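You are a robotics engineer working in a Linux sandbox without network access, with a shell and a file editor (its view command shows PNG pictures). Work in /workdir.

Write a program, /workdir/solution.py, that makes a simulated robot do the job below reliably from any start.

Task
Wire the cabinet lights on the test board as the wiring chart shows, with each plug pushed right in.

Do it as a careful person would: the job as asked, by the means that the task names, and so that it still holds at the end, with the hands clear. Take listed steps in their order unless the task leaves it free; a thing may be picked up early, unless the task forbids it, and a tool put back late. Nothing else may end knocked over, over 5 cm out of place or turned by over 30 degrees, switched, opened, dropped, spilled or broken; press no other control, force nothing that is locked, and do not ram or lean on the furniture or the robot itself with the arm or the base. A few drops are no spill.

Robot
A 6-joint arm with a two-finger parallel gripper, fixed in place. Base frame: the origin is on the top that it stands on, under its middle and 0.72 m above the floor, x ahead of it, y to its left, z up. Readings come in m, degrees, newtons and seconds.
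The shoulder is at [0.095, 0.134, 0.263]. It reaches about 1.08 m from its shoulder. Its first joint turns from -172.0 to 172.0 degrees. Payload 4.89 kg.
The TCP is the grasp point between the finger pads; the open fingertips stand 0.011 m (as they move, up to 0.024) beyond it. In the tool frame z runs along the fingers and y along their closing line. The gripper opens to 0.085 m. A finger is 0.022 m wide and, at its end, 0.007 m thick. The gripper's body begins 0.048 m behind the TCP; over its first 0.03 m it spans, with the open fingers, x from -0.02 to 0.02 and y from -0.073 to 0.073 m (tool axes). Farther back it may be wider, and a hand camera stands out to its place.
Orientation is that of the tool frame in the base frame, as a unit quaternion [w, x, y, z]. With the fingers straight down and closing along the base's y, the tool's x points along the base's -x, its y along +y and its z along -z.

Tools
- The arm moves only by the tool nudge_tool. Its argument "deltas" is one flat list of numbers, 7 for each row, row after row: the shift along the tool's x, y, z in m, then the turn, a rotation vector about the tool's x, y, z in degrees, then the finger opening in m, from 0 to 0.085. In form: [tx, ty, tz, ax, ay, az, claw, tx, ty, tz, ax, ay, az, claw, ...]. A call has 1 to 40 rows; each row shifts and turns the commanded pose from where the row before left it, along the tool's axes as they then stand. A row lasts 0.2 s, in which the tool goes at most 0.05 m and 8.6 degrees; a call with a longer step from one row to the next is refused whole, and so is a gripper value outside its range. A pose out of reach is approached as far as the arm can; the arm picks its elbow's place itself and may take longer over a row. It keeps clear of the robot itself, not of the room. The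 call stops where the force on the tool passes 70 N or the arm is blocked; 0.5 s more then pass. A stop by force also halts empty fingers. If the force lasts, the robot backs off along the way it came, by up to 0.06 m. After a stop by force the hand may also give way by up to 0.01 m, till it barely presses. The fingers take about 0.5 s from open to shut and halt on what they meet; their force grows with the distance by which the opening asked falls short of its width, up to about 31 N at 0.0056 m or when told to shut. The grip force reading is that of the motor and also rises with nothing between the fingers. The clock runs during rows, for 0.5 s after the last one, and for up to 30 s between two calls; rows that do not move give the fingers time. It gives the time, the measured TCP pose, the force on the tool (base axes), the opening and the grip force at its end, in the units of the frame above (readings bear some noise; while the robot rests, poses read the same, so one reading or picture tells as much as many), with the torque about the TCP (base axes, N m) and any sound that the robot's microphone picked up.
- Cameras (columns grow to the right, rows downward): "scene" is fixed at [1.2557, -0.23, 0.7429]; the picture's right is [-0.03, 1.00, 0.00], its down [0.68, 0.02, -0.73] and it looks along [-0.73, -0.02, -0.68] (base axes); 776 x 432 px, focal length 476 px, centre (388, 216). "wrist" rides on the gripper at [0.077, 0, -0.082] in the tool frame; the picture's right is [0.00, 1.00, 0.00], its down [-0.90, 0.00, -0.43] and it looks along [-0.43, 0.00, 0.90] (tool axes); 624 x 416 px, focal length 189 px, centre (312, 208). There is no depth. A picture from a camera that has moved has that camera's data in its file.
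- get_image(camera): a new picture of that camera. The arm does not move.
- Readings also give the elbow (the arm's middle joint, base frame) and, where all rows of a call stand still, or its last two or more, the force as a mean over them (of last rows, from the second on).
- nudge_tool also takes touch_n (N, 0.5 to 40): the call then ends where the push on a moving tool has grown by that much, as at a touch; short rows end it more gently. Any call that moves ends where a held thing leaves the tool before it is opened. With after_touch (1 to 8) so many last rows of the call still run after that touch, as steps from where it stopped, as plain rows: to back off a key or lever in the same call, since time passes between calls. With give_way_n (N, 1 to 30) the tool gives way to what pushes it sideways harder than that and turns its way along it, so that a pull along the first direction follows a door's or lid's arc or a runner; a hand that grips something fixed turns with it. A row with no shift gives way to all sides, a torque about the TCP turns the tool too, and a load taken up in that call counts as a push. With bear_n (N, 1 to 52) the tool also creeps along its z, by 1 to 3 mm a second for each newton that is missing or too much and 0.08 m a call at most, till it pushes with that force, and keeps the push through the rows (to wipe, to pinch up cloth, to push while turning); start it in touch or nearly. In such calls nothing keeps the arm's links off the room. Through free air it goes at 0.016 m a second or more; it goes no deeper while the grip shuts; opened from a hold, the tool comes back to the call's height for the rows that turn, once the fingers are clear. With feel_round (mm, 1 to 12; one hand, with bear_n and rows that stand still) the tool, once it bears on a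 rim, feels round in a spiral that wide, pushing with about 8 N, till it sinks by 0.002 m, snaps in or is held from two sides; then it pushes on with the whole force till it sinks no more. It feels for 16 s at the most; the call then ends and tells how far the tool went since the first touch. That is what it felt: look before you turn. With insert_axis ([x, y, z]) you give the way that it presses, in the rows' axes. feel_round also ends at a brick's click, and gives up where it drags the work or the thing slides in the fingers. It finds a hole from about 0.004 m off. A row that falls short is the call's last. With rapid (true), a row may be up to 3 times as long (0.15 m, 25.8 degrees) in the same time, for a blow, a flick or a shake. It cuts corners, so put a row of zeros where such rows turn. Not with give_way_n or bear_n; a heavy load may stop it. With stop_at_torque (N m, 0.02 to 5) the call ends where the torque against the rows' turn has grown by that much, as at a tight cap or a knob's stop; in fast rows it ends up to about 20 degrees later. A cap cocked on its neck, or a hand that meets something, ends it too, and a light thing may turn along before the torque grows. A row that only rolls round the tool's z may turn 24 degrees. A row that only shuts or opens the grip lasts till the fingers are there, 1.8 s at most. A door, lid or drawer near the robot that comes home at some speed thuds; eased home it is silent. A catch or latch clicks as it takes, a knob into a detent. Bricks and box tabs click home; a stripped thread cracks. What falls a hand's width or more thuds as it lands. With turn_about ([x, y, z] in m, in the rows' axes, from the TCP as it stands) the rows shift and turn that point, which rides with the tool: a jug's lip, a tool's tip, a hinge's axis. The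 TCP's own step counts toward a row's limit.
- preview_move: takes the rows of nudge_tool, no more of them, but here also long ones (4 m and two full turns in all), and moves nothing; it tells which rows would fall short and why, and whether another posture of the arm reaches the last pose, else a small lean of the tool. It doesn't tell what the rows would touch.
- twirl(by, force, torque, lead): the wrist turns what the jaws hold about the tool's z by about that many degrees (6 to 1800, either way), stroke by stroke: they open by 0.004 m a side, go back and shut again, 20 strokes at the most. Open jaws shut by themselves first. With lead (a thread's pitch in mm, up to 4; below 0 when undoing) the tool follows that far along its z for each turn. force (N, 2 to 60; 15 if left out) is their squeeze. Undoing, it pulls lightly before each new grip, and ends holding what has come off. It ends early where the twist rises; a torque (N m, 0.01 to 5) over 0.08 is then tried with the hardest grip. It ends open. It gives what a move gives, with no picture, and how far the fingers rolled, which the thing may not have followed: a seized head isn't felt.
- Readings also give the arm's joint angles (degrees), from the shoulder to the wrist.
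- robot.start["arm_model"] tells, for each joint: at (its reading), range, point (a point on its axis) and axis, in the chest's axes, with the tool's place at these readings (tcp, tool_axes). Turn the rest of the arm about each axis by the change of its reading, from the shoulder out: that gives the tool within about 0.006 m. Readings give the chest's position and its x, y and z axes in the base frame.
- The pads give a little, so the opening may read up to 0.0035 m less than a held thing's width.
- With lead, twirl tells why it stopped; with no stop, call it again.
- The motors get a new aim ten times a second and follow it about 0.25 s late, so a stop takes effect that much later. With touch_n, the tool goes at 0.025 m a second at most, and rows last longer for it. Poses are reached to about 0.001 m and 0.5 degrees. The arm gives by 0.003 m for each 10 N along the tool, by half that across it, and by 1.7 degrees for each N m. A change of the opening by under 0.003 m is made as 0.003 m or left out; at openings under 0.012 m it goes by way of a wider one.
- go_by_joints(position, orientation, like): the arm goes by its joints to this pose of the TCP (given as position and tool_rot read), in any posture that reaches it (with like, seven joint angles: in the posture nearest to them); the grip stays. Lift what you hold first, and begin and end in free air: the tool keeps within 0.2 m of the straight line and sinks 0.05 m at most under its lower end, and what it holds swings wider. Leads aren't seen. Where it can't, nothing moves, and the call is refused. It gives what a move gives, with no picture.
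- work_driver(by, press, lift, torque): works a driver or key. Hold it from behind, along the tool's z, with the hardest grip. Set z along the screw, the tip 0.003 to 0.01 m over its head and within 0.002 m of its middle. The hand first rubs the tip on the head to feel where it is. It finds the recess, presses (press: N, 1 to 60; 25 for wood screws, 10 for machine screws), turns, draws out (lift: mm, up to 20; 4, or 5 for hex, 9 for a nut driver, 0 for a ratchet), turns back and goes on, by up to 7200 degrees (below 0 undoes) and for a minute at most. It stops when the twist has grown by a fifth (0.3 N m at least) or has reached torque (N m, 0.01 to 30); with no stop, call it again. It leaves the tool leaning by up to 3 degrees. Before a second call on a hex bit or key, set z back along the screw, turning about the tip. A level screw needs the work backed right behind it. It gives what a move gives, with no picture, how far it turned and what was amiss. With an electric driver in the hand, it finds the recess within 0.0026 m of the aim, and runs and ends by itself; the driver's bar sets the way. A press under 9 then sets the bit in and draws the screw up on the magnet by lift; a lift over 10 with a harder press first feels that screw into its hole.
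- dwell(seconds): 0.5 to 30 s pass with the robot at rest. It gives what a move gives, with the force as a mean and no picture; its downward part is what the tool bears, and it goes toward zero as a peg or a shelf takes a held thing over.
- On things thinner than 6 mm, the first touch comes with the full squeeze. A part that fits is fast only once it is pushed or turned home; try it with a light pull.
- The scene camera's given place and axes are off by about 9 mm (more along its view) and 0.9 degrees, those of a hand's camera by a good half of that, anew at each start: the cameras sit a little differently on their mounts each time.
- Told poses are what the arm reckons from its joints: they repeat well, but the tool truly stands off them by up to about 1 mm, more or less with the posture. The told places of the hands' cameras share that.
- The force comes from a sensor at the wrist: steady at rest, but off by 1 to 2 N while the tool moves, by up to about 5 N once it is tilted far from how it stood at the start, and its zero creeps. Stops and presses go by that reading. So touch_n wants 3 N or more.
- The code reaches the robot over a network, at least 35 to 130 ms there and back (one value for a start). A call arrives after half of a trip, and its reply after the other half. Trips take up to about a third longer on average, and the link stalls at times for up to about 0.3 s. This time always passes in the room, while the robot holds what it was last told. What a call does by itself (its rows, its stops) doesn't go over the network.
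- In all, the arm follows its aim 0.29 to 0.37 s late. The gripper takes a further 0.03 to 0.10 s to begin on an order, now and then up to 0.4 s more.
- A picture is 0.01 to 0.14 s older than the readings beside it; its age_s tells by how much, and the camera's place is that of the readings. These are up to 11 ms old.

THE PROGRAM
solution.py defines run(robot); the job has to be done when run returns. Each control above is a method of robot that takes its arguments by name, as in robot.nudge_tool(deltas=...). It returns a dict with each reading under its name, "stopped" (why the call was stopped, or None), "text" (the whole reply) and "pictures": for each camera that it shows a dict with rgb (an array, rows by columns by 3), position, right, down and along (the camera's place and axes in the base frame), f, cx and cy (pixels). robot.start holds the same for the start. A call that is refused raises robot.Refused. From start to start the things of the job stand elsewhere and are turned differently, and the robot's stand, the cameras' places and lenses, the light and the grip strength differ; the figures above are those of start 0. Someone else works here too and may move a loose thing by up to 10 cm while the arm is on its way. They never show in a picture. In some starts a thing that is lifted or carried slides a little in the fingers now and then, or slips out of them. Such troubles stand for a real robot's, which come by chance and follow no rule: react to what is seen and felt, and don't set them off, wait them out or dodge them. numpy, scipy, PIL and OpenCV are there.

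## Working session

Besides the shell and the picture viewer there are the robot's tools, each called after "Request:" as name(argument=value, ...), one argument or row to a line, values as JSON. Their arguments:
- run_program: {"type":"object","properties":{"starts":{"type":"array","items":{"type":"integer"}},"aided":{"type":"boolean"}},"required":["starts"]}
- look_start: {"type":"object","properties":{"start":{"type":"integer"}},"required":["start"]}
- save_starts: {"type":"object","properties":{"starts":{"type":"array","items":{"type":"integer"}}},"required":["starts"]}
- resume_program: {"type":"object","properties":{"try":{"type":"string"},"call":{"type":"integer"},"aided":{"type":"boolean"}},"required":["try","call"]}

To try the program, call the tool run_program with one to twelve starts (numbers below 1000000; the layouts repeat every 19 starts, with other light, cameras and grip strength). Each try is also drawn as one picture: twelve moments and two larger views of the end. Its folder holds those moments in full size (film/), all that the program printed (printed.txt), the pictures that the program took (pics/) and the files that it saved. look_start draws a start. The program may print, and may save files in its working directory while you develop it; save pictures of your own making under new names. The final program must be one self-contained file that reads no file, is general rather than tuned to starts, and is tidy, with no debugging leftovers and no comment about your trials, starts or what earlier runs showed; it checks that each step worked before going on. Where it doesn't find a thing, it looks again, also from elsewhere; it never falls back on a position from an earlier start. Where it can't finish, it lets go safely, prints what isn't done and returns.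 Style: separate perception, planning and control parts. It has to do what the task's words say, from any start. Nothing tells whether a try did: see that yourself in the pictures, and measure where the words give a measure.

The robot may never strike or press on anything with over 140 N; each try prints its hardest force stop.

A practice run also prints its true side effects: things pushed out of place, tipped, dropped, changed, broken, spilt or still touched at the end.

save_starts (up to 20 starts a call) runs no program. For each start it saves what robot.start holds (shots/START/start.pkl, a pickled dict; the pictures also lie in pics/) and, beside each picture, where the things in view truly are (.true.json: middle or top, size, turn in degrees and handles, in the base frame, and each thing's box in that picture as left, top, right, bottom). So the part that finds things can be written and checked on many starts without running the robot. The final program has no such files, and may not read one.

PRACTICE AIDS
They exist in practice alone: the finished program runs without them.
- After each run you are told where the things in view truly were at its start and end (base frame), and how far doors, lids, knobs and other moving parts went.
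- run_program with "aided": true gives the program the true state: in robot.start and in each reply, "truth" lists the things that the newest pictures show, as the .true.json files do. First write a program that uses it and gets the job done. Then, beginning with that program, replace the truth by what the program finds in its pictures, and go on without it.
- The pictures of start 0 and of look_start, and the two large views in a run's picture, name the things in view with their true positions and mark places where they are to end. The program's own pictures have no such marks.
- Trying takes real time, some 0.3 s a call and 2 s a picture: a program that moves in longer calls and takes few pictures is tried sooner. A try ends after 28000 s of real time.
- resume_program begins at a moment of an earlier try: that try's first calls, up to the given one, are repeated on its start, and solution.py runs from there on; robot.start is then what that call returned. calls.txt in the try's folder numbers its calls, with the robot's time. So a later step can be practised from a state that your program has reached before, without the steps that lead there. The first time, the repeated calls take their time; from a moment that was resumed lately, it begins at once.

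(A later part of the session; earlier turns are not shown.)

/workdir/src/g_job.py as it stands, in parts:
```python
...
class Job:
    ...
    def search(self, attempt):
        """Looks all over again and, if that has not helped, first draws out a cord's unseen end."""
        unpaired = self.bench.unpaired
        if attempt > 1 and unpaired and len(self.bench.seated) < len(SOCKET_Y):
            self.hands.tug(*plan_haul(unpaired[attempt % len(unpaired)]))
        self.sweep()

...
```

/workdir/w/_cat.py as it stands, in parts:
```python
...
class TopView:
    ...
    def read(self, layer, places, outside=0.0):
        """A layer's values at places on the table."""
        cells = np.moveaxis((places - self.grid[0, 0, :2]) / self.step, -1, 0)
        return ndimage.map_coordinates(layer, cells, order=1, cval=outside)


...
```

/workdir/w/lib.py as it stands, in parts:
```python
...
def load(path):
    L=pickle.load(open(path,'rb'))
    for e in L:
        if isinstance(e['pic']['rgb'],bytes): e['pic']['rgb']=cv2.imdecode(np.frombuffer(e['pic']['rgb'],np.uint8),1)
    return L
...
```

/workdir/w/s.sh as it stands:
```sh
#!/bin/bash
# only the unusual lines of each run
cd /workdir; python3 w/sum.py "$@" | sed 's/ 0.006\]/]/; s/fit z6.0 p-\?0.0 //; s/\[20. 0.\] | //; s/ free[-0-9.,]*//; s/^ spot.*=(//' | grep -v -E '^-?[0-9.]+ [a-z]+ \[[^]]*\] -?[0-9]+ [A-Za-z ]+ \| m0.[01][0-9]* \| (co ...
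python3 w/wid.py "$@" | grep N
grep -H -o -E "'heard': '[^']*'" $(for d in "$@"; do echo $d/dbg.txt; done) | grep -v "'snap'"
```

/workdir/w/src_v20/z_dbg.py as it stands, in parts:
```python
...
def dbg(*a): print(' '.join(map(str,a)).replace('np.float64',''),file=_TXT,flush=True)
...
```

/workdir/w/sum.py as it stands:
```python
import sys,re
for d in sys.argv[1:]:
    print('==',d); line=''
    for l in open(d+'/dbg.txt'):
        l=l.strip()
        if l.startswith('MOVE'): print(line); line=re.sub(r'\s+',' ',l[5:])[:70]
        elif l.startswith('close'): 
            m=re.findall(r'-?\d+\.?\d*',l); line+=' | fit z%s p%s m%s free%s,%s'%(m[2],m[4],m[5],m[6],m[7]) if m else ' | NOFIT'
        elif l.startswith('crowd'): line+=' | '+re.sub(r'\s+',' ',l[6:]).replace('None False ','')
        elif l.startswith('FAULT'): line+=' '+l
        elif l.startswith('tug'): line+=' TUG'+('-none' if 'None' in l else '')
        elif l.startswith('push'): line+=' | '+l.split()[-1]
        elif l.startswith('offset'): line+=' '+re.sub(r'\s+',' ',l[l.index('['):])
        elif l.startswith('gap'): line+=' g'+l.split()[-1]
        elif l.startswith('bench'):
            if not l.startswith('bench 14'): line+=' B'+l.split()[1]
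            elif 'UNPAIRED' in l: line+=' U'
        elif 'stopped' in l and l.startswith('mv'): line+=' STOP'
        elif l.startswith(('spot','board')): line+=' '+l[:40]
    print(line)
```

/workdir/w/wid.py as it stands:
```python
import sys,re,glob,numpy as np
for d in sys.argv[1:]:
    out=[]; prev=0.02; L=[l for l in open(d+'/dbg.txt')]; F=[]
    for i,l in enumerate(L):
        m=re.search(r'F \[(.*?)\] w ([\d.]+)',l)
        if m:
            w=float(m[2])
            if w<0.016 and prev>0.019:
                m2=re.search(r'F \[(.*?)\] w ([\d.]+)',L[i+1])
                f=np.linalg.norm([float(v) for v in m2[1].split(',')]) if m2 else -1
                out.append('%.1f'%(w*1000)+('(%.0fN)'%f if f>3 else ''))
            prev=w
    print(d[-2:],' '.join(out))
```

```bash
cd /workdir; sed -n 268,281p runs/021_start91/dbg.txt | cut -c1-330; echo ...; sed -n 495,570p runs/021_start91/dbg.txt | cut -c1-330; echo ======; sed -n 306,340p runs/021_start78/dbg.txt | cut -c1-330
```

```text
  mv t344.4 [23.6, 296.8, 50.5] ylr -0.4 14.4 0.5 off [7.7, 0.4, 0.9] F [18.6, 3.1, -1.2] w 0.0122  
push E in [0. 0.] in
  mv t345.7 [23.6, 296.9, 50.5] ylr -0.4 14.1 0.4 off [-0.0, 0.1, 0.0] F [1.7, -0.4, 0.2] w 0.0122  
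offset E in [0.6 1.1 1. ]
  mv t346.8 [23.7, 296.8, 50.5] ylr -0.4 14.5 0.8 off [0.1, 0.0, 0.0] F [-0.1, -0.4, 0.7] w 0.0209  
  mv t347.6 [33.5, 296.6, 89.0] ylr -0.4 14.4 0.9 off [-0.0, 0.2, -0.2] F [-0.1, -0.4, 0.5] w 0.0209  
  mv t348.6 [42.8, 294.1, 125.8] ylr -0.4 14.4 0.9 off [-10.4, -1.9, 44.9] F [0.3, -0.4, 0.4] w 0.0209  
  mv t351.5 [52.4, 294.6, 81.4] ylr -0.4 14.5 0.8 off [-0.8, -1.4, 0.5] F [0.2, -0.9, 1.3] w 0.0209  
  pic 41 wrist
gap E in -0.26
  mv t352.5 [54.6, 293.9, 91.0] ylr -0.4 14.5 0.9 off [-98.2, 48.2, -92.0] F [-0.1, -0.8, 0.5] w 0.0209  
  mv t359.4 [152.9, 245.5, 183.8] ylr -0.2 -0.1 -0.1 off [0.2, -0.3, 0.8] F [-0.3, -0.1, 0.5] w 0.0209  
  pic 42 wrist
bench 14 bla (84,-68)-(82,-7) 6/74 | blu DIMMER sensor-MOTION SENSOR out 4/76 | whi B in-A out 7/73 | whi B out-C in 5/75 | whi D out-E in 4/76 | whi (143,-160)-(108,-114) 6/74 | whi (121,194)-(119,255) 27/53 
...
  mv t633.0 [171.7, 129.0, 182.9] ylr -0.2 0.1 -0.2 off [-0.3, -0.0, -0.1] F [0.0, 0.0, 0.4] w 0.0209  
  pic 72 wrist
bench 14 bla POWER SUPPLY out-DIMMER power 8/72 | blu DIMMER sensor-MOTION SENSOR out 7/73 | whi B in-A out 3/77 | whi B out-C in 4/76 | whi D out-E in 9/17 | whi A in-DIMMER sink 5/75 | whi D in-DIMMER stove 7/17 
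  mv t636.9 [82.7, 273.8, 149.3] ylr -0.1 13.1 0.1 off [29.5, -22.2, 68.4] F [-0.2, -0.2, 0.9] w 0.0209  
  mv t639.7 [64.1, 286.1, 106.4] ylr -0.1 14.9 0.6 off [10.9, -9.9, 25.5] F [-0.2, -0.7, 0.6] w 0.0209  
  mv t640.5 [68.3, 284.1, 125.2] ylr -0.1 14.5 0.8 off [-72.9, 33.8, -57.8] F [0.3, -0.1, 0.1] w 0.0209  
  mv t645.8 [141.1, 250.0, 182.9] ylr 0.0 0.5 0.0 off [-0.1, -0.3, -0.1] F [-0.7, -0.5, 0.5] w 0.0209  
  pic 73 wrist
bench 14 bla POWER SUPPLY out-DIMMER power 8/72 | blu DIMMER sensor-MOTION SENSOR out 6/74 | whi B in-A out 3/77 | whi B out-C in 4/76 | whi D out-(17,300) 10/14 | whi A in-DIMMER sink 5/75 | whi D in-DIMMER stove 7/14 
  mv t649.2 [172.0, 79.5, 183.2] ylr 0.2 0.2 -0.1 off [0.0, -0.5, 0.2] F [-0.5, 0.7, 0.3] w 0.0209  
  pic 74 wrist
bench 14 bla POWER SUPPLY out-DIMMER power 8/72 | blu DIMMER sensor-MOTION SENSOR out 6/74 | whi B in-A out 3/77 | whi B out-C in 4/76 | whi D out-(17,300) 5/20 | whi A in-DIMMER sink 6/74 | whi D in-DIMMER stove 7/20 
  mv t653.8 [171.3, -170.1, 182.5] ylr 0.2 0.2 -0.1 off [-0.7, -0.1, -0.5] F [-0.2, 0.2, 0.3] w 0.0209  
  pic 75 wrist
bench 14 bla POWER SUPPLY out-DIMMER power 11/69 | blu DIMMER sensor-MOTION SENSOR out 6/74 | whi B in-A out 3/77 | whi B out-C in 3/77 | whi D out-(17,300) 5/20 | whi A in-DIMMER sink 8/72 | whi D in-DIMMER stove 7/20 
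  mv t657.6 [170.9, -399.7, 182.3] ylr -0.4 0.2 0.2 off [-1.1, 0.3, -0.7] F [-0.5, -0.5, -0.1] w 0.0209  
  pic 76 wrist
bench 14 bla POWER SUPPLY out-DIMMER power 11/69 | blu DIMMER sensor-MOTION SENSOR out 6/74 | whi B in-A out 6/74 | whi B out-C in 5/75 | whi D out-(17,300) 5/20 | whi A in-DIMMER sink 6/74 | whi D in-DIMMER stove 7/20 
MOVE -6.0 white [0.017 0.3   0.006] -8 E in
  mv t663.5 [78.5, 173.1, 72.7] ylr -7.6 19.9 0.2 off [-0.7, 0.3, -0.4] F [-0.3, -1.3, 0.7] w 0.0209  
  pic 77 wrist
  mv t665.5 [117.2, 260.4, 145.0] ylr -7.7 19.9 0.2 off [25.0, -11.6, 71.9] F [-0.2, -0.6, 0.6] w 0.0209  
  mv t669.6 [91.9, 271.7, 72.8] ylr -7.7 19.9 0.2 off [-0.3, -0.3, -0.3] F [0.1, -0.8, 0.7] w 0.0209  
  pic 78 wrist
close [([12.3, 313.5, 6.0], (-6.5), (0.0), (0.53), ((6.6), (0.5)))]
crowd None True [15.  7.]
  mv t673.0 [110.6, 267.5, 126.6] ylr -7.7 19.9 0.4 off [50.4, -20.5, 55.6] F [-0.1, -0.6, 0.0] w 0.0209  
  mv t674.3 [109.5, 265.1, 126.7] ylr -4.9 31.0 5.1 off [49.3, -22.9, 55.7] F [0.0, -1.1, 0.5] w 0.0209  
  mv t675.1 [109.5, 265.1, 126.5] ylr -4.9 31.0 5.1 off [0.0, 0.0, -0.2] F [-0.1, -1.2, 0.2] w 0.0209  
  mv t676.0 [114.3, 262.9, 135.3] ylr -5.1 30.9 5.2 off [-15.5, 2.6, -25.5] F [0.5, -0.5, 0.8] w 0.0209  
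  mv t678.0 [161.1, 242.2, 183.2] ylr 0.2 -0.1 0.2 off [0.3, -0.3, 0.2] F [-0.5, -0.2, -0.1] w 0.0209  
  pic 79 wrist
bench 14 bla POWER SUPPLY out-DIMMER power 11/69 | blu DIMMER sensor-MOTION SENSOR out 6/74 | whi B in-A out 6/74 | whi B out-C in 5/75 | whi D out-(17,300) 7/18 | whi A in-DIMMER sink 6/74 | whi D in-DIMMER stove 9/18 
MOVE -6.0 white [0.017 0.3   0.006] -8 E in
  mv t681.0 [112.5, 265.4, 151.5] ylr -6.2 16.6 0.5 off [27.8, -9.0, 59.2] F [-0.4, -0.9, 0.5] w 0.0209  
  mv t684.7 [84.7, 273.6, 92.6] ylr -7.6 19.7 -0.1 off [-0.1, -0.8, 0.3] F [-0.1, -0.1, 0.9] w 0.0209  
  pic 80 wrist
  mv t685.9 [100.0, 270.3, 136.0] ylr -7.7 19.7 0.2 off [28.3, 95.1, 43.7] F [0.3, -0.9, 0.5] w 0.0209  
  mv t691.3 [71.3, 174.9, 92.2] ylr -7.7 20.2 0.1 off [-0.4, -0.4, -0.1] F [-0.2, -0.1, 1.2] w 0.0209  
  pic 81 wrist
close [([18.6, 296.4, 22.4], (-2.3), (-22.2), (0.199), ((22.4), (-22.2)))]
crowd None True [0. 7.]
  mv t695.4 [43.4, 288.8, 75.9] ylr -2.1 22.3 6.9 off [-0.6, -0.0, 0.1] F [0.1, -0.7, 1.0] w 0.0209  
  mv t697.2 [35.1, 291.3, 54.0] ylr -2.1 22.3 6.9 off [0.0, -0.6, 0.2] F [0.1, -1.0, 0.5] w 0.0209  
  mv t698.7 [28.9, 294.2, 38.6] ylr -2.1 22.3 6.9 off [-0.2, 0.2, -0.5] F [0.2, -1.2, 0.9] w 0.0209  
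  mv t699.8 [29.0, 294.0, 38.5] ylr -2.1 22.3 6.9 off [-0.0, -0.1, -0.4] F [0.3, -1.7, 0.8] w 0.0119  
  mv t700.8 [29.0, 293.9, 38.7] ylr -2.1 22.2 6.9 off [-6.1, -2.7, -6.2] F [0.2, -0.6, 0.9] w 0.0119 stopped in row 1: the force on the tool changed by as much as was asked; the commanded pose now lies on the row's line, as far along as the tool got 
  mv t702.1 [29.2, 293.7, 41.9] ylr -2.2 21.2 6.6 off [0.2, -0.3, -18.4] F [6.9, 9.8, -35.0] w 0.0119  
  mv t703.2 [28.9, 293.4, 46.6] ylr -1.9 22.3 6.6 off [-44.7, -6.5, 1.3] F [-1.7, -5.9, 5.7] w 0.0119 stopped in row 1: the force on the tool changed by as much as was asked; the commanded pose now lies on the row's line, as far along as the tool got 
  mv t704.2 [29.1, 293.4, 46.2] ylr -1.9 22.5 6.7 off [0.2, 0.0, 19.2] F [1.1, -0.4, -0.4] w 0.0119 stopped in row 2: the force on the tool changed by as much as was asked; the commanded pose now lies on the row's line, as far along as the tool got 
  mv t705.2 [28.9, 294.6, 46.2] ylr -2.4 22.2 7.1 off [-0.2, 1.2, 0.0] F [0.1, -0.6, -0.1] w 0.0209  
  mv t706.1 [44.5, 289.0, 82.9] ylr -2.4 22.2 7.2 off [0.2, 0.5, 0.0] F [0.4, -0.6, 0.6] w 0.0209  
  mv t708.1 [160.0, 242.7, 183.7] ylr -0.4 -0.1 0.1 off [-0.8, 0.2, 0.7] F [-0.3, -0.7, 0.5] w 0.0209  
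  pic 82 wrist
bench 14 bla POWER SUPPLY out-DIMMER power 11/69 | blu DIMMER sensor-MOTION SENSOR out 6/74 | whi B in-A out 6/74 | whi B out-C in 5/75 | whi D out-(17,299) 7/18 | whi A in-DIMMER sink 6/74 | whi D in-DIMMER stove 8/18 
MOVE -6.0 white [0.017 0.299 0.006] -8 E in
  mv t711.4 [76.1, 276.6, 110.9] ylr -7.5 19.9 0.1 off [-0.9, -0.2, -0.6] F [0.1, 0.1, 1.2] w 0.0209  
  pic 83 wrist
  mv t713.4 [63.7, 178.2, 111.2] ylr -7.5 19.9 0.1 off [-0.3, 0.5, -0.3] F [0.3, -1.0, 0.6] w 0.0209  
  pic 84 wrist
close [([15.4, 295.2, 23.7], (-2.8), (11.7), (0.029), ((23.7), (11.7)))]
crowd None True [8. 0.]
tug Hand(place=array([0.05163601, 0.2949847 , 0.024     ]), yaw=np.float32(-0.13287413), lean=(0.0), roll=(0.0)) [ 0.03964741 -0.00529934]
  mv t717.5 [51.6, 294.6, 73.6] ylr -8.1 0.2 0.1 off [-0.0, -0.4, -0.4] F [-0.2, -0.4, 0.2] w 0.0158  
  mv t719.9 [52.2, 295.2, 35.9] ylr -7.4 -0.3 -0.3 off [0.6, 0.2, -0.1] F [-0.3, -0.4, 0.1] w 0.0158  
  mv t721.6 [52.4, 295.5, 24.5] ylr -7.5 0.2 -0.0 off [0.7, 0.5, 2.5] F [-0.3, -0.3, 0.5] w 0.0158 stopped in row 5: the force on the tool changed by as much as was asked; the commanded pose now lies on the row's line, as far along as the tool got 
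  mv t722.5 [52.4, 295.4, 25.5] ylr -7.4 0.2 -0.0 off [0.0, -0.1, -0.0] F [-0.4, -0.6, -0.1] w 0.0158  
  mv t723.5 [52.3, 295.3, 25.3] ylr -7.4 0.2 -0.0 off [-0.1, -0.2, -0.2] F [-0.4, -1.5, 0.1] w 0.0014  
  mv t724.9 [52.9, 295.0, 26.3] ylr -7.4 0.2 -0.0 off [-39.1, 4.8, -1.2] F [-3.6, -0.6, -1.1] w 0.0014 stopped in row 4: the force on the tool changed by as much as was asked; the commanded pose now lies on the row's line, as far along as the tool got 
  mv t725.9 [53.5, 295.7, 27.3] ylr -7.4 0.2 -0.0 off [0.6, 0.7, 1.0] F [0.0, -0.1, 0.1] w 0.0216  
  mv t726.8 [53.6, 295.6, 67.4] ylr -7.4 0.2 0.1 off [0.5, 0.6, 1.1] F [-0.4, 0.1, 0.4] w 0.0216  
  mv t728.8 [160.9, 241.7, 183.8] ylr -0.2 -0.2 0.0 off [0.0, -0.7, 0.8] F [-0.9, 0.1, 0.1] w 0.0216  
  pic 85 wrist
bench 14 bla POWER SUPPLY out-DIMMER power 11/69 | blu DIMMER sensor-MOTION SENSOR out 6/74 | whi B in-A out 6/74 | whi B out-C in 5/75 | whi D out-(17,300) 8/18 | whi A in-DIMMER sink 6/74 | whi D in-DIMMER stove 8/18 
MOVE -6.0 white [0.017 0.3   0.006] 0 E in
  mv t731.8 [133.9, 257.3, 163.9] ylr -0.2 10.0 0.3 off [50.6, -16.0, 90.8] F [0.4, -1.0, 0.7] w 0.0216  
======
  mv t413.9 [26.2, 296.4, 50.7] ylr -0.2 14.1 0.1 off [7.9, 0.3, 1.3] F [16.3, 1.8, 1.3] w 0.0124  
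  mv t415.1 [24.1, 296.4, 50.6] ylr -0.3 14.0 0.1 off [9.3, 0.2, 1.2] F [20.5, 1.8, 2.1] w 0.0124  {'heard': 'snap'}
  mv t416.2 [23.9, 296.3, 50.6] ylr -0.4 13.8 0.2 off [11.6, 0.1, 1.2] F [26.7, 5.1, 0.2] w 0.0124  
push E in [0. 0.] in
  mv t417.8 [23.9, 296.4, 50.7] ylr -0.3 13.7 0.1 off [-0.0, 0.1, 0.1] F [0.3, 0.7, 0.6] w 0.012  
offset E in [1.3 0.5 1.6]
  mv t419.0 [23.9, 296.4, 50.6] ylr -0.3 13.7 0.1 off [-0.0, 0.1, 0.0] F [-0.5, 0.7, 0.7] w 0.0208  
  mv t420.1 [33.8, 296.2, 89.1] ylr -0.4 13.7 0.2 off [0.4, 0.1, -0.3] F [-0.9, 0.4, 0.2] w 0.0208  
  mv t421.3 [40.2, 294.1, 116.8] ylr -0.5 13.6 0.4 off [-13.0, -1.9, 35.9] F [-0.8, 0.3, -0.2] w 0.0208  
  mv t422.4 [38.7, 292.2, 116.4] ylr 0.1 15.2 0.5 off [-14.5, -3.8, 35.5] F [-0.7, 0.8, 0.6] w 0.0208  
  mv t423.4 [43.2, 290.3, 134.9] ylr -0.4 15.1 0.8 off [-111.2, 46.0, -48.1] F [-1.1, 0.2, 0.5] w 0.0208  
  mv t430.0 [154.9, 244.0, 183.3] ylr 0.3 -0.1 0.1 off [0.5, -0.3, 0.3] F [-0.3, 1.5, -0.1] w 0.0208  
  pic 46 wrist
bench 14 bla (114,-39)-(80,-88) 5/75 | blu DIMMER sensor-MOTION SENSOR out 7/73 | whi A out-B in 6/74 | whi B out-C in 5/75 | whi DIMMER stove-D in 10/70 | whi D out-(13,301) 12/68 | whi (114,-187)-(100,-135) 8/72 
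MOVE -6.0 white [0.013 0.301 0.006] 0 E in
  mv t433.0 [118.8, 260.8, 161.3] ylr 0.3 10.8 0.1 off [46.8, -15.4, 69.0] F [-0.8, -0.0, 1.1] w 0.0208  
  mv t437.7 [76.3, 273.6, 89.0] ylr -0.2 15.2 0.8 off [4.3, -2.6, -3.3] F [-0.4, -0.1, 0.8] w 0.0208  
  pic 47 wrist
  mv t440.3 [72.1, 175.9, 92.5] ylr -0.3 19.9 0.1 off [0.1, -0.2, 0.2] F [0.0, 0.0, 1.1] w 0.0208  
  pic 48 wrist
close [([16.6, 296.7, 23.4], (0.4), (-9.3), (0.13), ((23.4), (-9.3)))]
crowd None True [8. 0.]
  mv t445.1 [17.3, 295.9, 86.2] ylr -2.1 0.5 0.1 off [-0.4, -0.4, -0.2] F [0.0, 0.0, 0.4] w 0.0208  
  mv t447.1 [17.1, 296.1, 62.5] ylr -2.0 0.5 0.2 off [-0.4, -0.2, 0.1] F [-0.4, 0.3, 1.2] w 0.0208  
  mv t448.6 [17.2, 296.1, 46.7] ylr -2.0 0.1 -0.1 off [-0.3, -0.2, 0.3] F [-0.2, 0.6, 0.2] w 0.0208  
  mv t449.8 [17.3, 295.7, 46.6] ylr -1.9 0.1 -0.2 off [-0.1, -0.5, 0.1] F [-0.2, -1.9, 0.2] w 0.0124  
  mv t450.9 [17.4, 295.5, 46.6] ylr -2.0 -0.0 -0.2 off [-21.0, -0.6, -1.2] F [0.1, -0.7, 0.0] w 0.012 stopped in row 1: the force on the tool changed by as much as was asked; the commanded pose now lies on the row's line, as far along as the tool got 
  mv t452.3 [17.6, 295.4, 47.6] ylr -1.9 0.1 -0.3 off [0.3, -0.3, -15.4] F [1.8, 7.4, -25.8] w 0.012  
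  mv t453.4 [17.6, 295.3, 48.6] ylr -1.8 0.5 -0.4 off [-59.0, -5.4, 0.6] F [0.3, 1.0, -2.6] w 0.012 stopped in row 1: the force on the tool changed by as much as was asked; the commanded pose now lies on the row's line, as far along as the tool got 
  mv t454.6 [17.7, 295.3, 48.4] ylr -1.8 0.7 -0.2 off [0.1, 0.0, 21.4] F [0.7, 0.8, 0.0] w 0.012 stopped in row 2: the force on the tool changed by as much as was asked; the commanded pose now lies on the row's line, as far along as the tool got 
  mv t455.7 [17.0, 296.2, 48.4] ylr -2.2 0.5 0.2 off [-0.7, 0.9, 0.0] F [0.6, 0.5, 0.2] w 0.0208  
  mv t456.7 [18.0, 296.5, 88.6] ylr -2.2 0.3 0.2 off [-0.2, 1.0, 0.2] F [-0.4, 0.5, 0.5] w 0.0208  
  mv t459.1 [159.7, 241.5, 183.4] ylr -0.2 -0.3 0.1 off [-0.7, -0.4, 0.4] F [-0.7, 0.7, 0.3] w 0.0208  
  pic 49 wrist
bench 14 bla (114,-39)-(80,-88) 5/75 | blu DIMMER sensor-MOTION SENSOR out 7/73 | whi A out-B in 6/74 | whi B out-C in 5/75 | whi DIMMER stove-D in 9/71 | whi D out-(17,301) 6/74 | whi (114,-187)-(100,-135) 8/72 
```

```bash
cd /workdir; python3 - <<'E'
import pickle,numpy as np
np.set_printoptions(precision=4,suppress=True,linewidth=200)
for s in (0,2):
    st=pickle.load(open(f'shots/{s}/start.pkl','rb')); M=st['arm_model']
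    for k,v in M.items(): print(k,np.array(v))
    print(st['chest position'],st['chest axes'],st['position'],st['tool_rot'],st['joint angles'],st['elbow'])
E
```

```text
at [-14.5   -2.77   0.   117.01 114.23  90.01 -14.51]
range [[-170.  170.]
 [ -95.  112.]
 [   0.    0.]
 [   2.  164.]
 [ -66.  273.]
 [-170.  170.]
 [-175.  175.]]
point [[ 0.06    0.      0.    ]
 [ 0.0945  0.1336  0.    ]
 [ 0.0945  0.1336  0.    ]
 [ 0.0419  0.0119  0.4245]
 [ 0.3879 -0.0776  0.2636]
 [ 0.4197  0.0454  0.2636]
 [ 0.5165  0.0204  0.1636]]
axis [[ 0.      0.      1.    ]
 [ 0.2503  0.9682  0.    ]
 [ 0.      0.      0.    ]
 [ 0.2503  0.9682  0.    ]
 [-0.2503 -0.9682  0.    ]
 [-0.9682  0.2503  0.0001]
 [-0.0002 -0.0001 -1.    ]]
slides [False False False False False False False]
tcp [0.5165 0.0203 0.0216]
tool_axes [[-1.     -0.0003  0.0002]
 [-0.0003  1.     -0.0001]
 [-0.0002 -0.0001 -1.    ]]
[-0.0001, -0.0, 0.263] [[1.0, 0.0004, 0.0], [-0.0004, 1.0, 0.0], [0.0, 0.0, 1.0]] [0.5164, 0.0204, 0.2844] [0.0, 0.0, 1.0, 0.0] [-14.5, -2.8, 0.0, 117.0, 114.2, 90.0, -14.5] [0.0421, 0.0121, 0.688]
at [ 65.83  16.49   0.    84.14 100.71  89.99  65.92]
range [[-170.  170.]
 [ -95.  112.]
 [   0.    0.]
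 [   2.  164.]
 [ -66.  273.]
 [-170.  170.]
 [-175.  175.]]
point [[ 0.06    0.      0.    ]
 [-0.0659  0.0565  0.    ]
 [-0.0659  0.0565  0.    ]
 [ 0.103   0.1129  0.4076]
 [ 0.2608  0.4644  0.3352]
 [ 0.1449  0.5164  0.3352]
 [ 0.1859  0.6078  0.2354]]
axis [[ 0.      0.      1.    ]
 [-0.9123  0.4095  0.    ]
 [ 0.      0.      0.    ]
 [-0.9123  0.4095  0.    ]
 [ 0.9123 -0.4095  0.    ]
 [-0.4095 -0.9123 -0.0014]
 [ 0.0004  0.0014 -1.    ]]
slides [False False False False False False False]
tcp [0.186  0.608  0.0933]
tool_axes [[-1.      0.0017 -0.0004]
 [ 0.0017  1.      0.0014]
 [ 0.0004  0.0014 -1.    ]]
[-0.0001, -0.0, 0.2632] [[1.0, -0.0002, 0.0], [0.0002, 1.0, 0.0], [0.0, 0.0, 1.0]] [0.186, 0.608, 0.3563] [0.0, 0.001, 1.0, 0.001] [65.8, 16.5, 0.0, 84.1, 100.7, 90.0, 65.9] [0.1031, 0.1129, 0.6711]
```

```bash
cd /workdir; python3 - <<'E'
import glob,re
for f in sorted(glob.glob('runs/021_start[789][465]/dbg.txt')):
    L=open(f).read().split('\n'); print(f)
    for i,l in enumerate(L):
        o=re.search(r'off \[(.*?)\]',l)
        if o and max(abs(float(v)) for v in o.group(1).split(','))>15 and 'stopped' not in l:
            print(i,l[:130]); print('     ',L[i+1][:230])
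E
for s in 94 85 76; do w/s.sh runs/021_start$s; done
```

```text
runs/021_start76/dbg.txt
425   mv t574.5 [198.8, -380.5, 145.6] ylr -45.1 7.2 -0.2 off [10.5, -0.7, 79.2] F [0.7, -0.4, -0.3] w 0.0207  
        mv t578.9 [188.5, -379.4, 65.8] ylr -44.6 8.3 0.0 off [0.1, 0.4, -0.6] F [0.4, -0.8, -0.2] w 0.0207  
455   mv t620.1 [147.3, -366.2, 145.1] ylr -74.0 11.9 -0.1 off [-12.4, -27.2, 79.7] F [-0.4, -0.6, -0.5] w 0.0207  
        mv t621.0 [147.3, -364.0, 144.9] ylr -74.0 12.6 -0.2 off [-12.4, -25.0, 79.5] F [0.9, -1.1, -1.3] w 0.0207  
456   mv t621.0 [147.3, -364.0, 144.9] ylr -74.0 12.6 -0.2 off [-12.4, -25.0, 79.5] F [0.9, -1.1, -1.3] w 0.0207  
        mv t622.0 [147.2, -363.9, 145.0] ylr -74.0 12.6 -0.2 off [-0.1, 0.1, 0.1] F [0.8, -1.1, -1.3] w 0.0207  
458   mv t623.0 [147.2, -363.9, 154.3] ylr -74.0 12.2 -0.1 off [-2.6, 8.5, -29.6] F [-0.1, -0.8, -1.2] w 0.0207  
        mv t626.5 [171.4, -354.2, 182.6] ylr 0.0 0.1 0.0 off [-0.6, -0.5, -0.4] F [0.2, -0.4, -0.9] w 0.0207  
469   mv t638.4 [147.1, -365.2, 144.7] ylr -74.0 11.9 -0.1 off [-12.7, -26.2, 79.3] F [0.7, -0.7, -0.3] w 0.0207  
        mv t639.4 [146.3, -364.7, 144.7] ylr -74.1 12.5 0.2 off [-13.5, -25.8, 79.3] F [0.6, -1.1, -0.5] w 0.0207  
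470   mv t639.4 [146.3, -364.7, 144.7] ylr -74.1 12.5 0.2 off [-13.5, -25.8, 79.3] F [0.6, -1.1, -0.5] w 0.0207  
        mv t640.4 [146.3, -364.6, 144.8] ylr -74.1 12.5 0.2 off [0.0, 0.1, 0.1] F [0.4, -1.3, -0.6] w 0.0207  
472   mv t641.4 [146.4, -364.3, 154.1] ylr -74.0 12.3 0.3 off [-2.1, 8.8, -29.7] F [0.4, -1.0, -1.0] w 0.0207  
        mv t644.8 [172.4, -353.9, 182.4] ylr 0.2 0.1 0.1 off [0.4, -0.0, -0.6] F [0.5, -0.5, -0.3] w 0.0207  
runs/021_start85/dbg.txt
142   mv t177.3 [169.7, 244.7, 144.5] ylr -0.0 19.9 0.2 off [25.5, -22.9, 71.4] F [-0.2, -0.8, -1.0] w 0.0209  
        mv t181.8 [144.0, 265.5, 72.9] ylr -0.1 19.8 0.3 off [-0.2, -2.1, -0.2] F [-2.5, -0.2, 0.1] w 0.0209  
147   mv t184.9 [144.1, 265.5, 73.0] ylr -0.1 19.8 0.3 off [45.8, -0.6, 7.6] F [-2.3, -0.0, 0.0] w 0.0209  
        mv t187.9 [98.7, 266.1, 65.3] ylr -3.3 20.2 -0.2 off [0.4, 0.0, -0.1] F [-0.4, -0.0, -0.3] w 0.0209  
195   mv t246.6 [55.5, 292.7, 144.7] ylr -0.2 18.4 0.4 off [11.2, -3.3, 68.1] F [-1.3, -0.7, 0.2] w 0.0209  
        mv t250.5 [44.2, 296.1, 76.6] ylr -0.2 20.1 -0.0 off [-0.1, 0.1, -0.0] F [-1.1, -1.2, -0.1] w 0.0209  
199   mv t251.7 [55.9, 294.0, 110.6] ylr -0.1 19.9 0.2 off [-107.5, 35.4, -72.4] F [-1.2, -1.5, -1.3] w 0.0209  
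        mv t258.6 [163.2, 258.5, 182.2] ylr 0.0 -0.1 0.0 off [-0.2, -0.1, -0.8] F [0.1, -1.2, 0.0] w 0.0209  
497   mv t613.8 [68.7, 285.6, 145.7] ylr -0.2 19.9 0.3 off [24.4, -10.4, 69.1] F [-0.9, -0.4, -0.7] w 0.0209  
        mv t617.9 [44.7, 295.5, 76.1] ylr -0.2 19.9 0.3 off [0.4, -0.5, -0.5] F [-0.4, -0.3, -0.3] w 0.0209  
501   mv t620.2 [57.1, 294.1, 110.3] ylr -0.2 19.9 0.3 off [-5.0, 52.8, -49.7] F [-1.5, -0.4, -0.7] w 0.0209  
        mv t624.2 [62.1, 240.8, 160.1] ylr -0.2 19.9 0.3 off [-0.0, -0.5, 0.1] F [-1.3, -0.3, -0.2] w 0.0209  
runs/021_start94/dbg.txt
263   mv t343.4 [197.4, 268.8, 144.7] ylr -7.8 20.0 0.2 off [25.3, -8.9, 71.6] F [0.9, -0.6, 0.0] w 0.0207  
        mv t347.6 [172.5, 277.7, 73.5] ylr -7.4 20.0 0.2 off [0.4, -0.1, 0.4] F [-0.2, -0.5, 0.8] w 0.0207  
268   mv t351.8 [191.5, 274.1, 126.9] ylr -7.4 20.0 0.3 off [80.7, -32.9, 60.5] F [-0.4, -1.1, 0.5] w 0.0207  
        mv t357.4 [109.8, 307.0, 66.3] ylr -2.5 7.8 -0.1 off [-0.9, 0.1, -0.1] F [0.0, -0.7, 0.6] w 0.0207  
== runs/021_start94
0 B6 B10
6.0 black [ 0.043 -0.053] -8 POWER SUPPLY out | m0.089 | plug False [8. 0.] TUG STOP
3.0 black [ 0.07 -0.067] 15 POWER SUPPLY out | m0.075 | cord across False [8. 0.] TUG STOP
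3.0 black [ 0.102 -0.068] 30 POWER SUPPLY out | m0.068 | cord across False [8. 0.] TUG STOP
-6.0 black [ 0.126 -0.068] 52 POWER SUPPLY out | m0.073 | in [-0.2 -0.7 0.8] g0.75 g0.65 g0.4 g0.34 g0.04 g0.26 g0.55 g-0.1 g0.5 g0.14 g-0.11 g0.61 g-0.09 g-0.34 g-0.31
== runs/021_start85
 B6 B11
3.0 white [ 0.114 -0.097] -45 DIMMER sink | m0.078 | cord across False [8. 0.] TUG STOP
-6.0 white [ 0.143 -0.13] -60 DIMMER sink | m0.054 | in [-1.7 -1. 0.4] g-0.3 g-0.31 g-0.13 g-0.26 g-0.29 g-0.01 g0.1 g-0.18 g0.05 g0.52 g-0.06 g-0.24 g-0.26 g-0.19 g-0.15
== runs/021_start76
 B6 B10
3.0 white [ 0.074 -0.138] -22 DIMMER sink | m0.067 | cord across False [8. 0.] TUG STOP
17.0 white [ 0.149 -0.347] -38 C in | m0.05 | plug False [8. 0.] TUG STOP
-6.0 white [ 0.153 -0.311] -75 B out | m0.049 | [20. 0.]
-5.0 white [ 0.153 -0.312] -75 B out | m0.048 | [20. 0.]
-5.0 white [ 0.153 -0.312] -75 B out | m0.045 | [20. 0.] TUG STOP
-6.0 white [ 0.163 -0.355] -90 B out | m0.064 | [8. 0.] | in [-1. 0.1 0.2] g-0.29 g-0.15 g-0.1 g-0.04 g-0.04 g-0.05 g0.26 g-0.41 g0.26 g0.03 g-0.04 g0.29 g-0.39 g-0.24 g0.29
```

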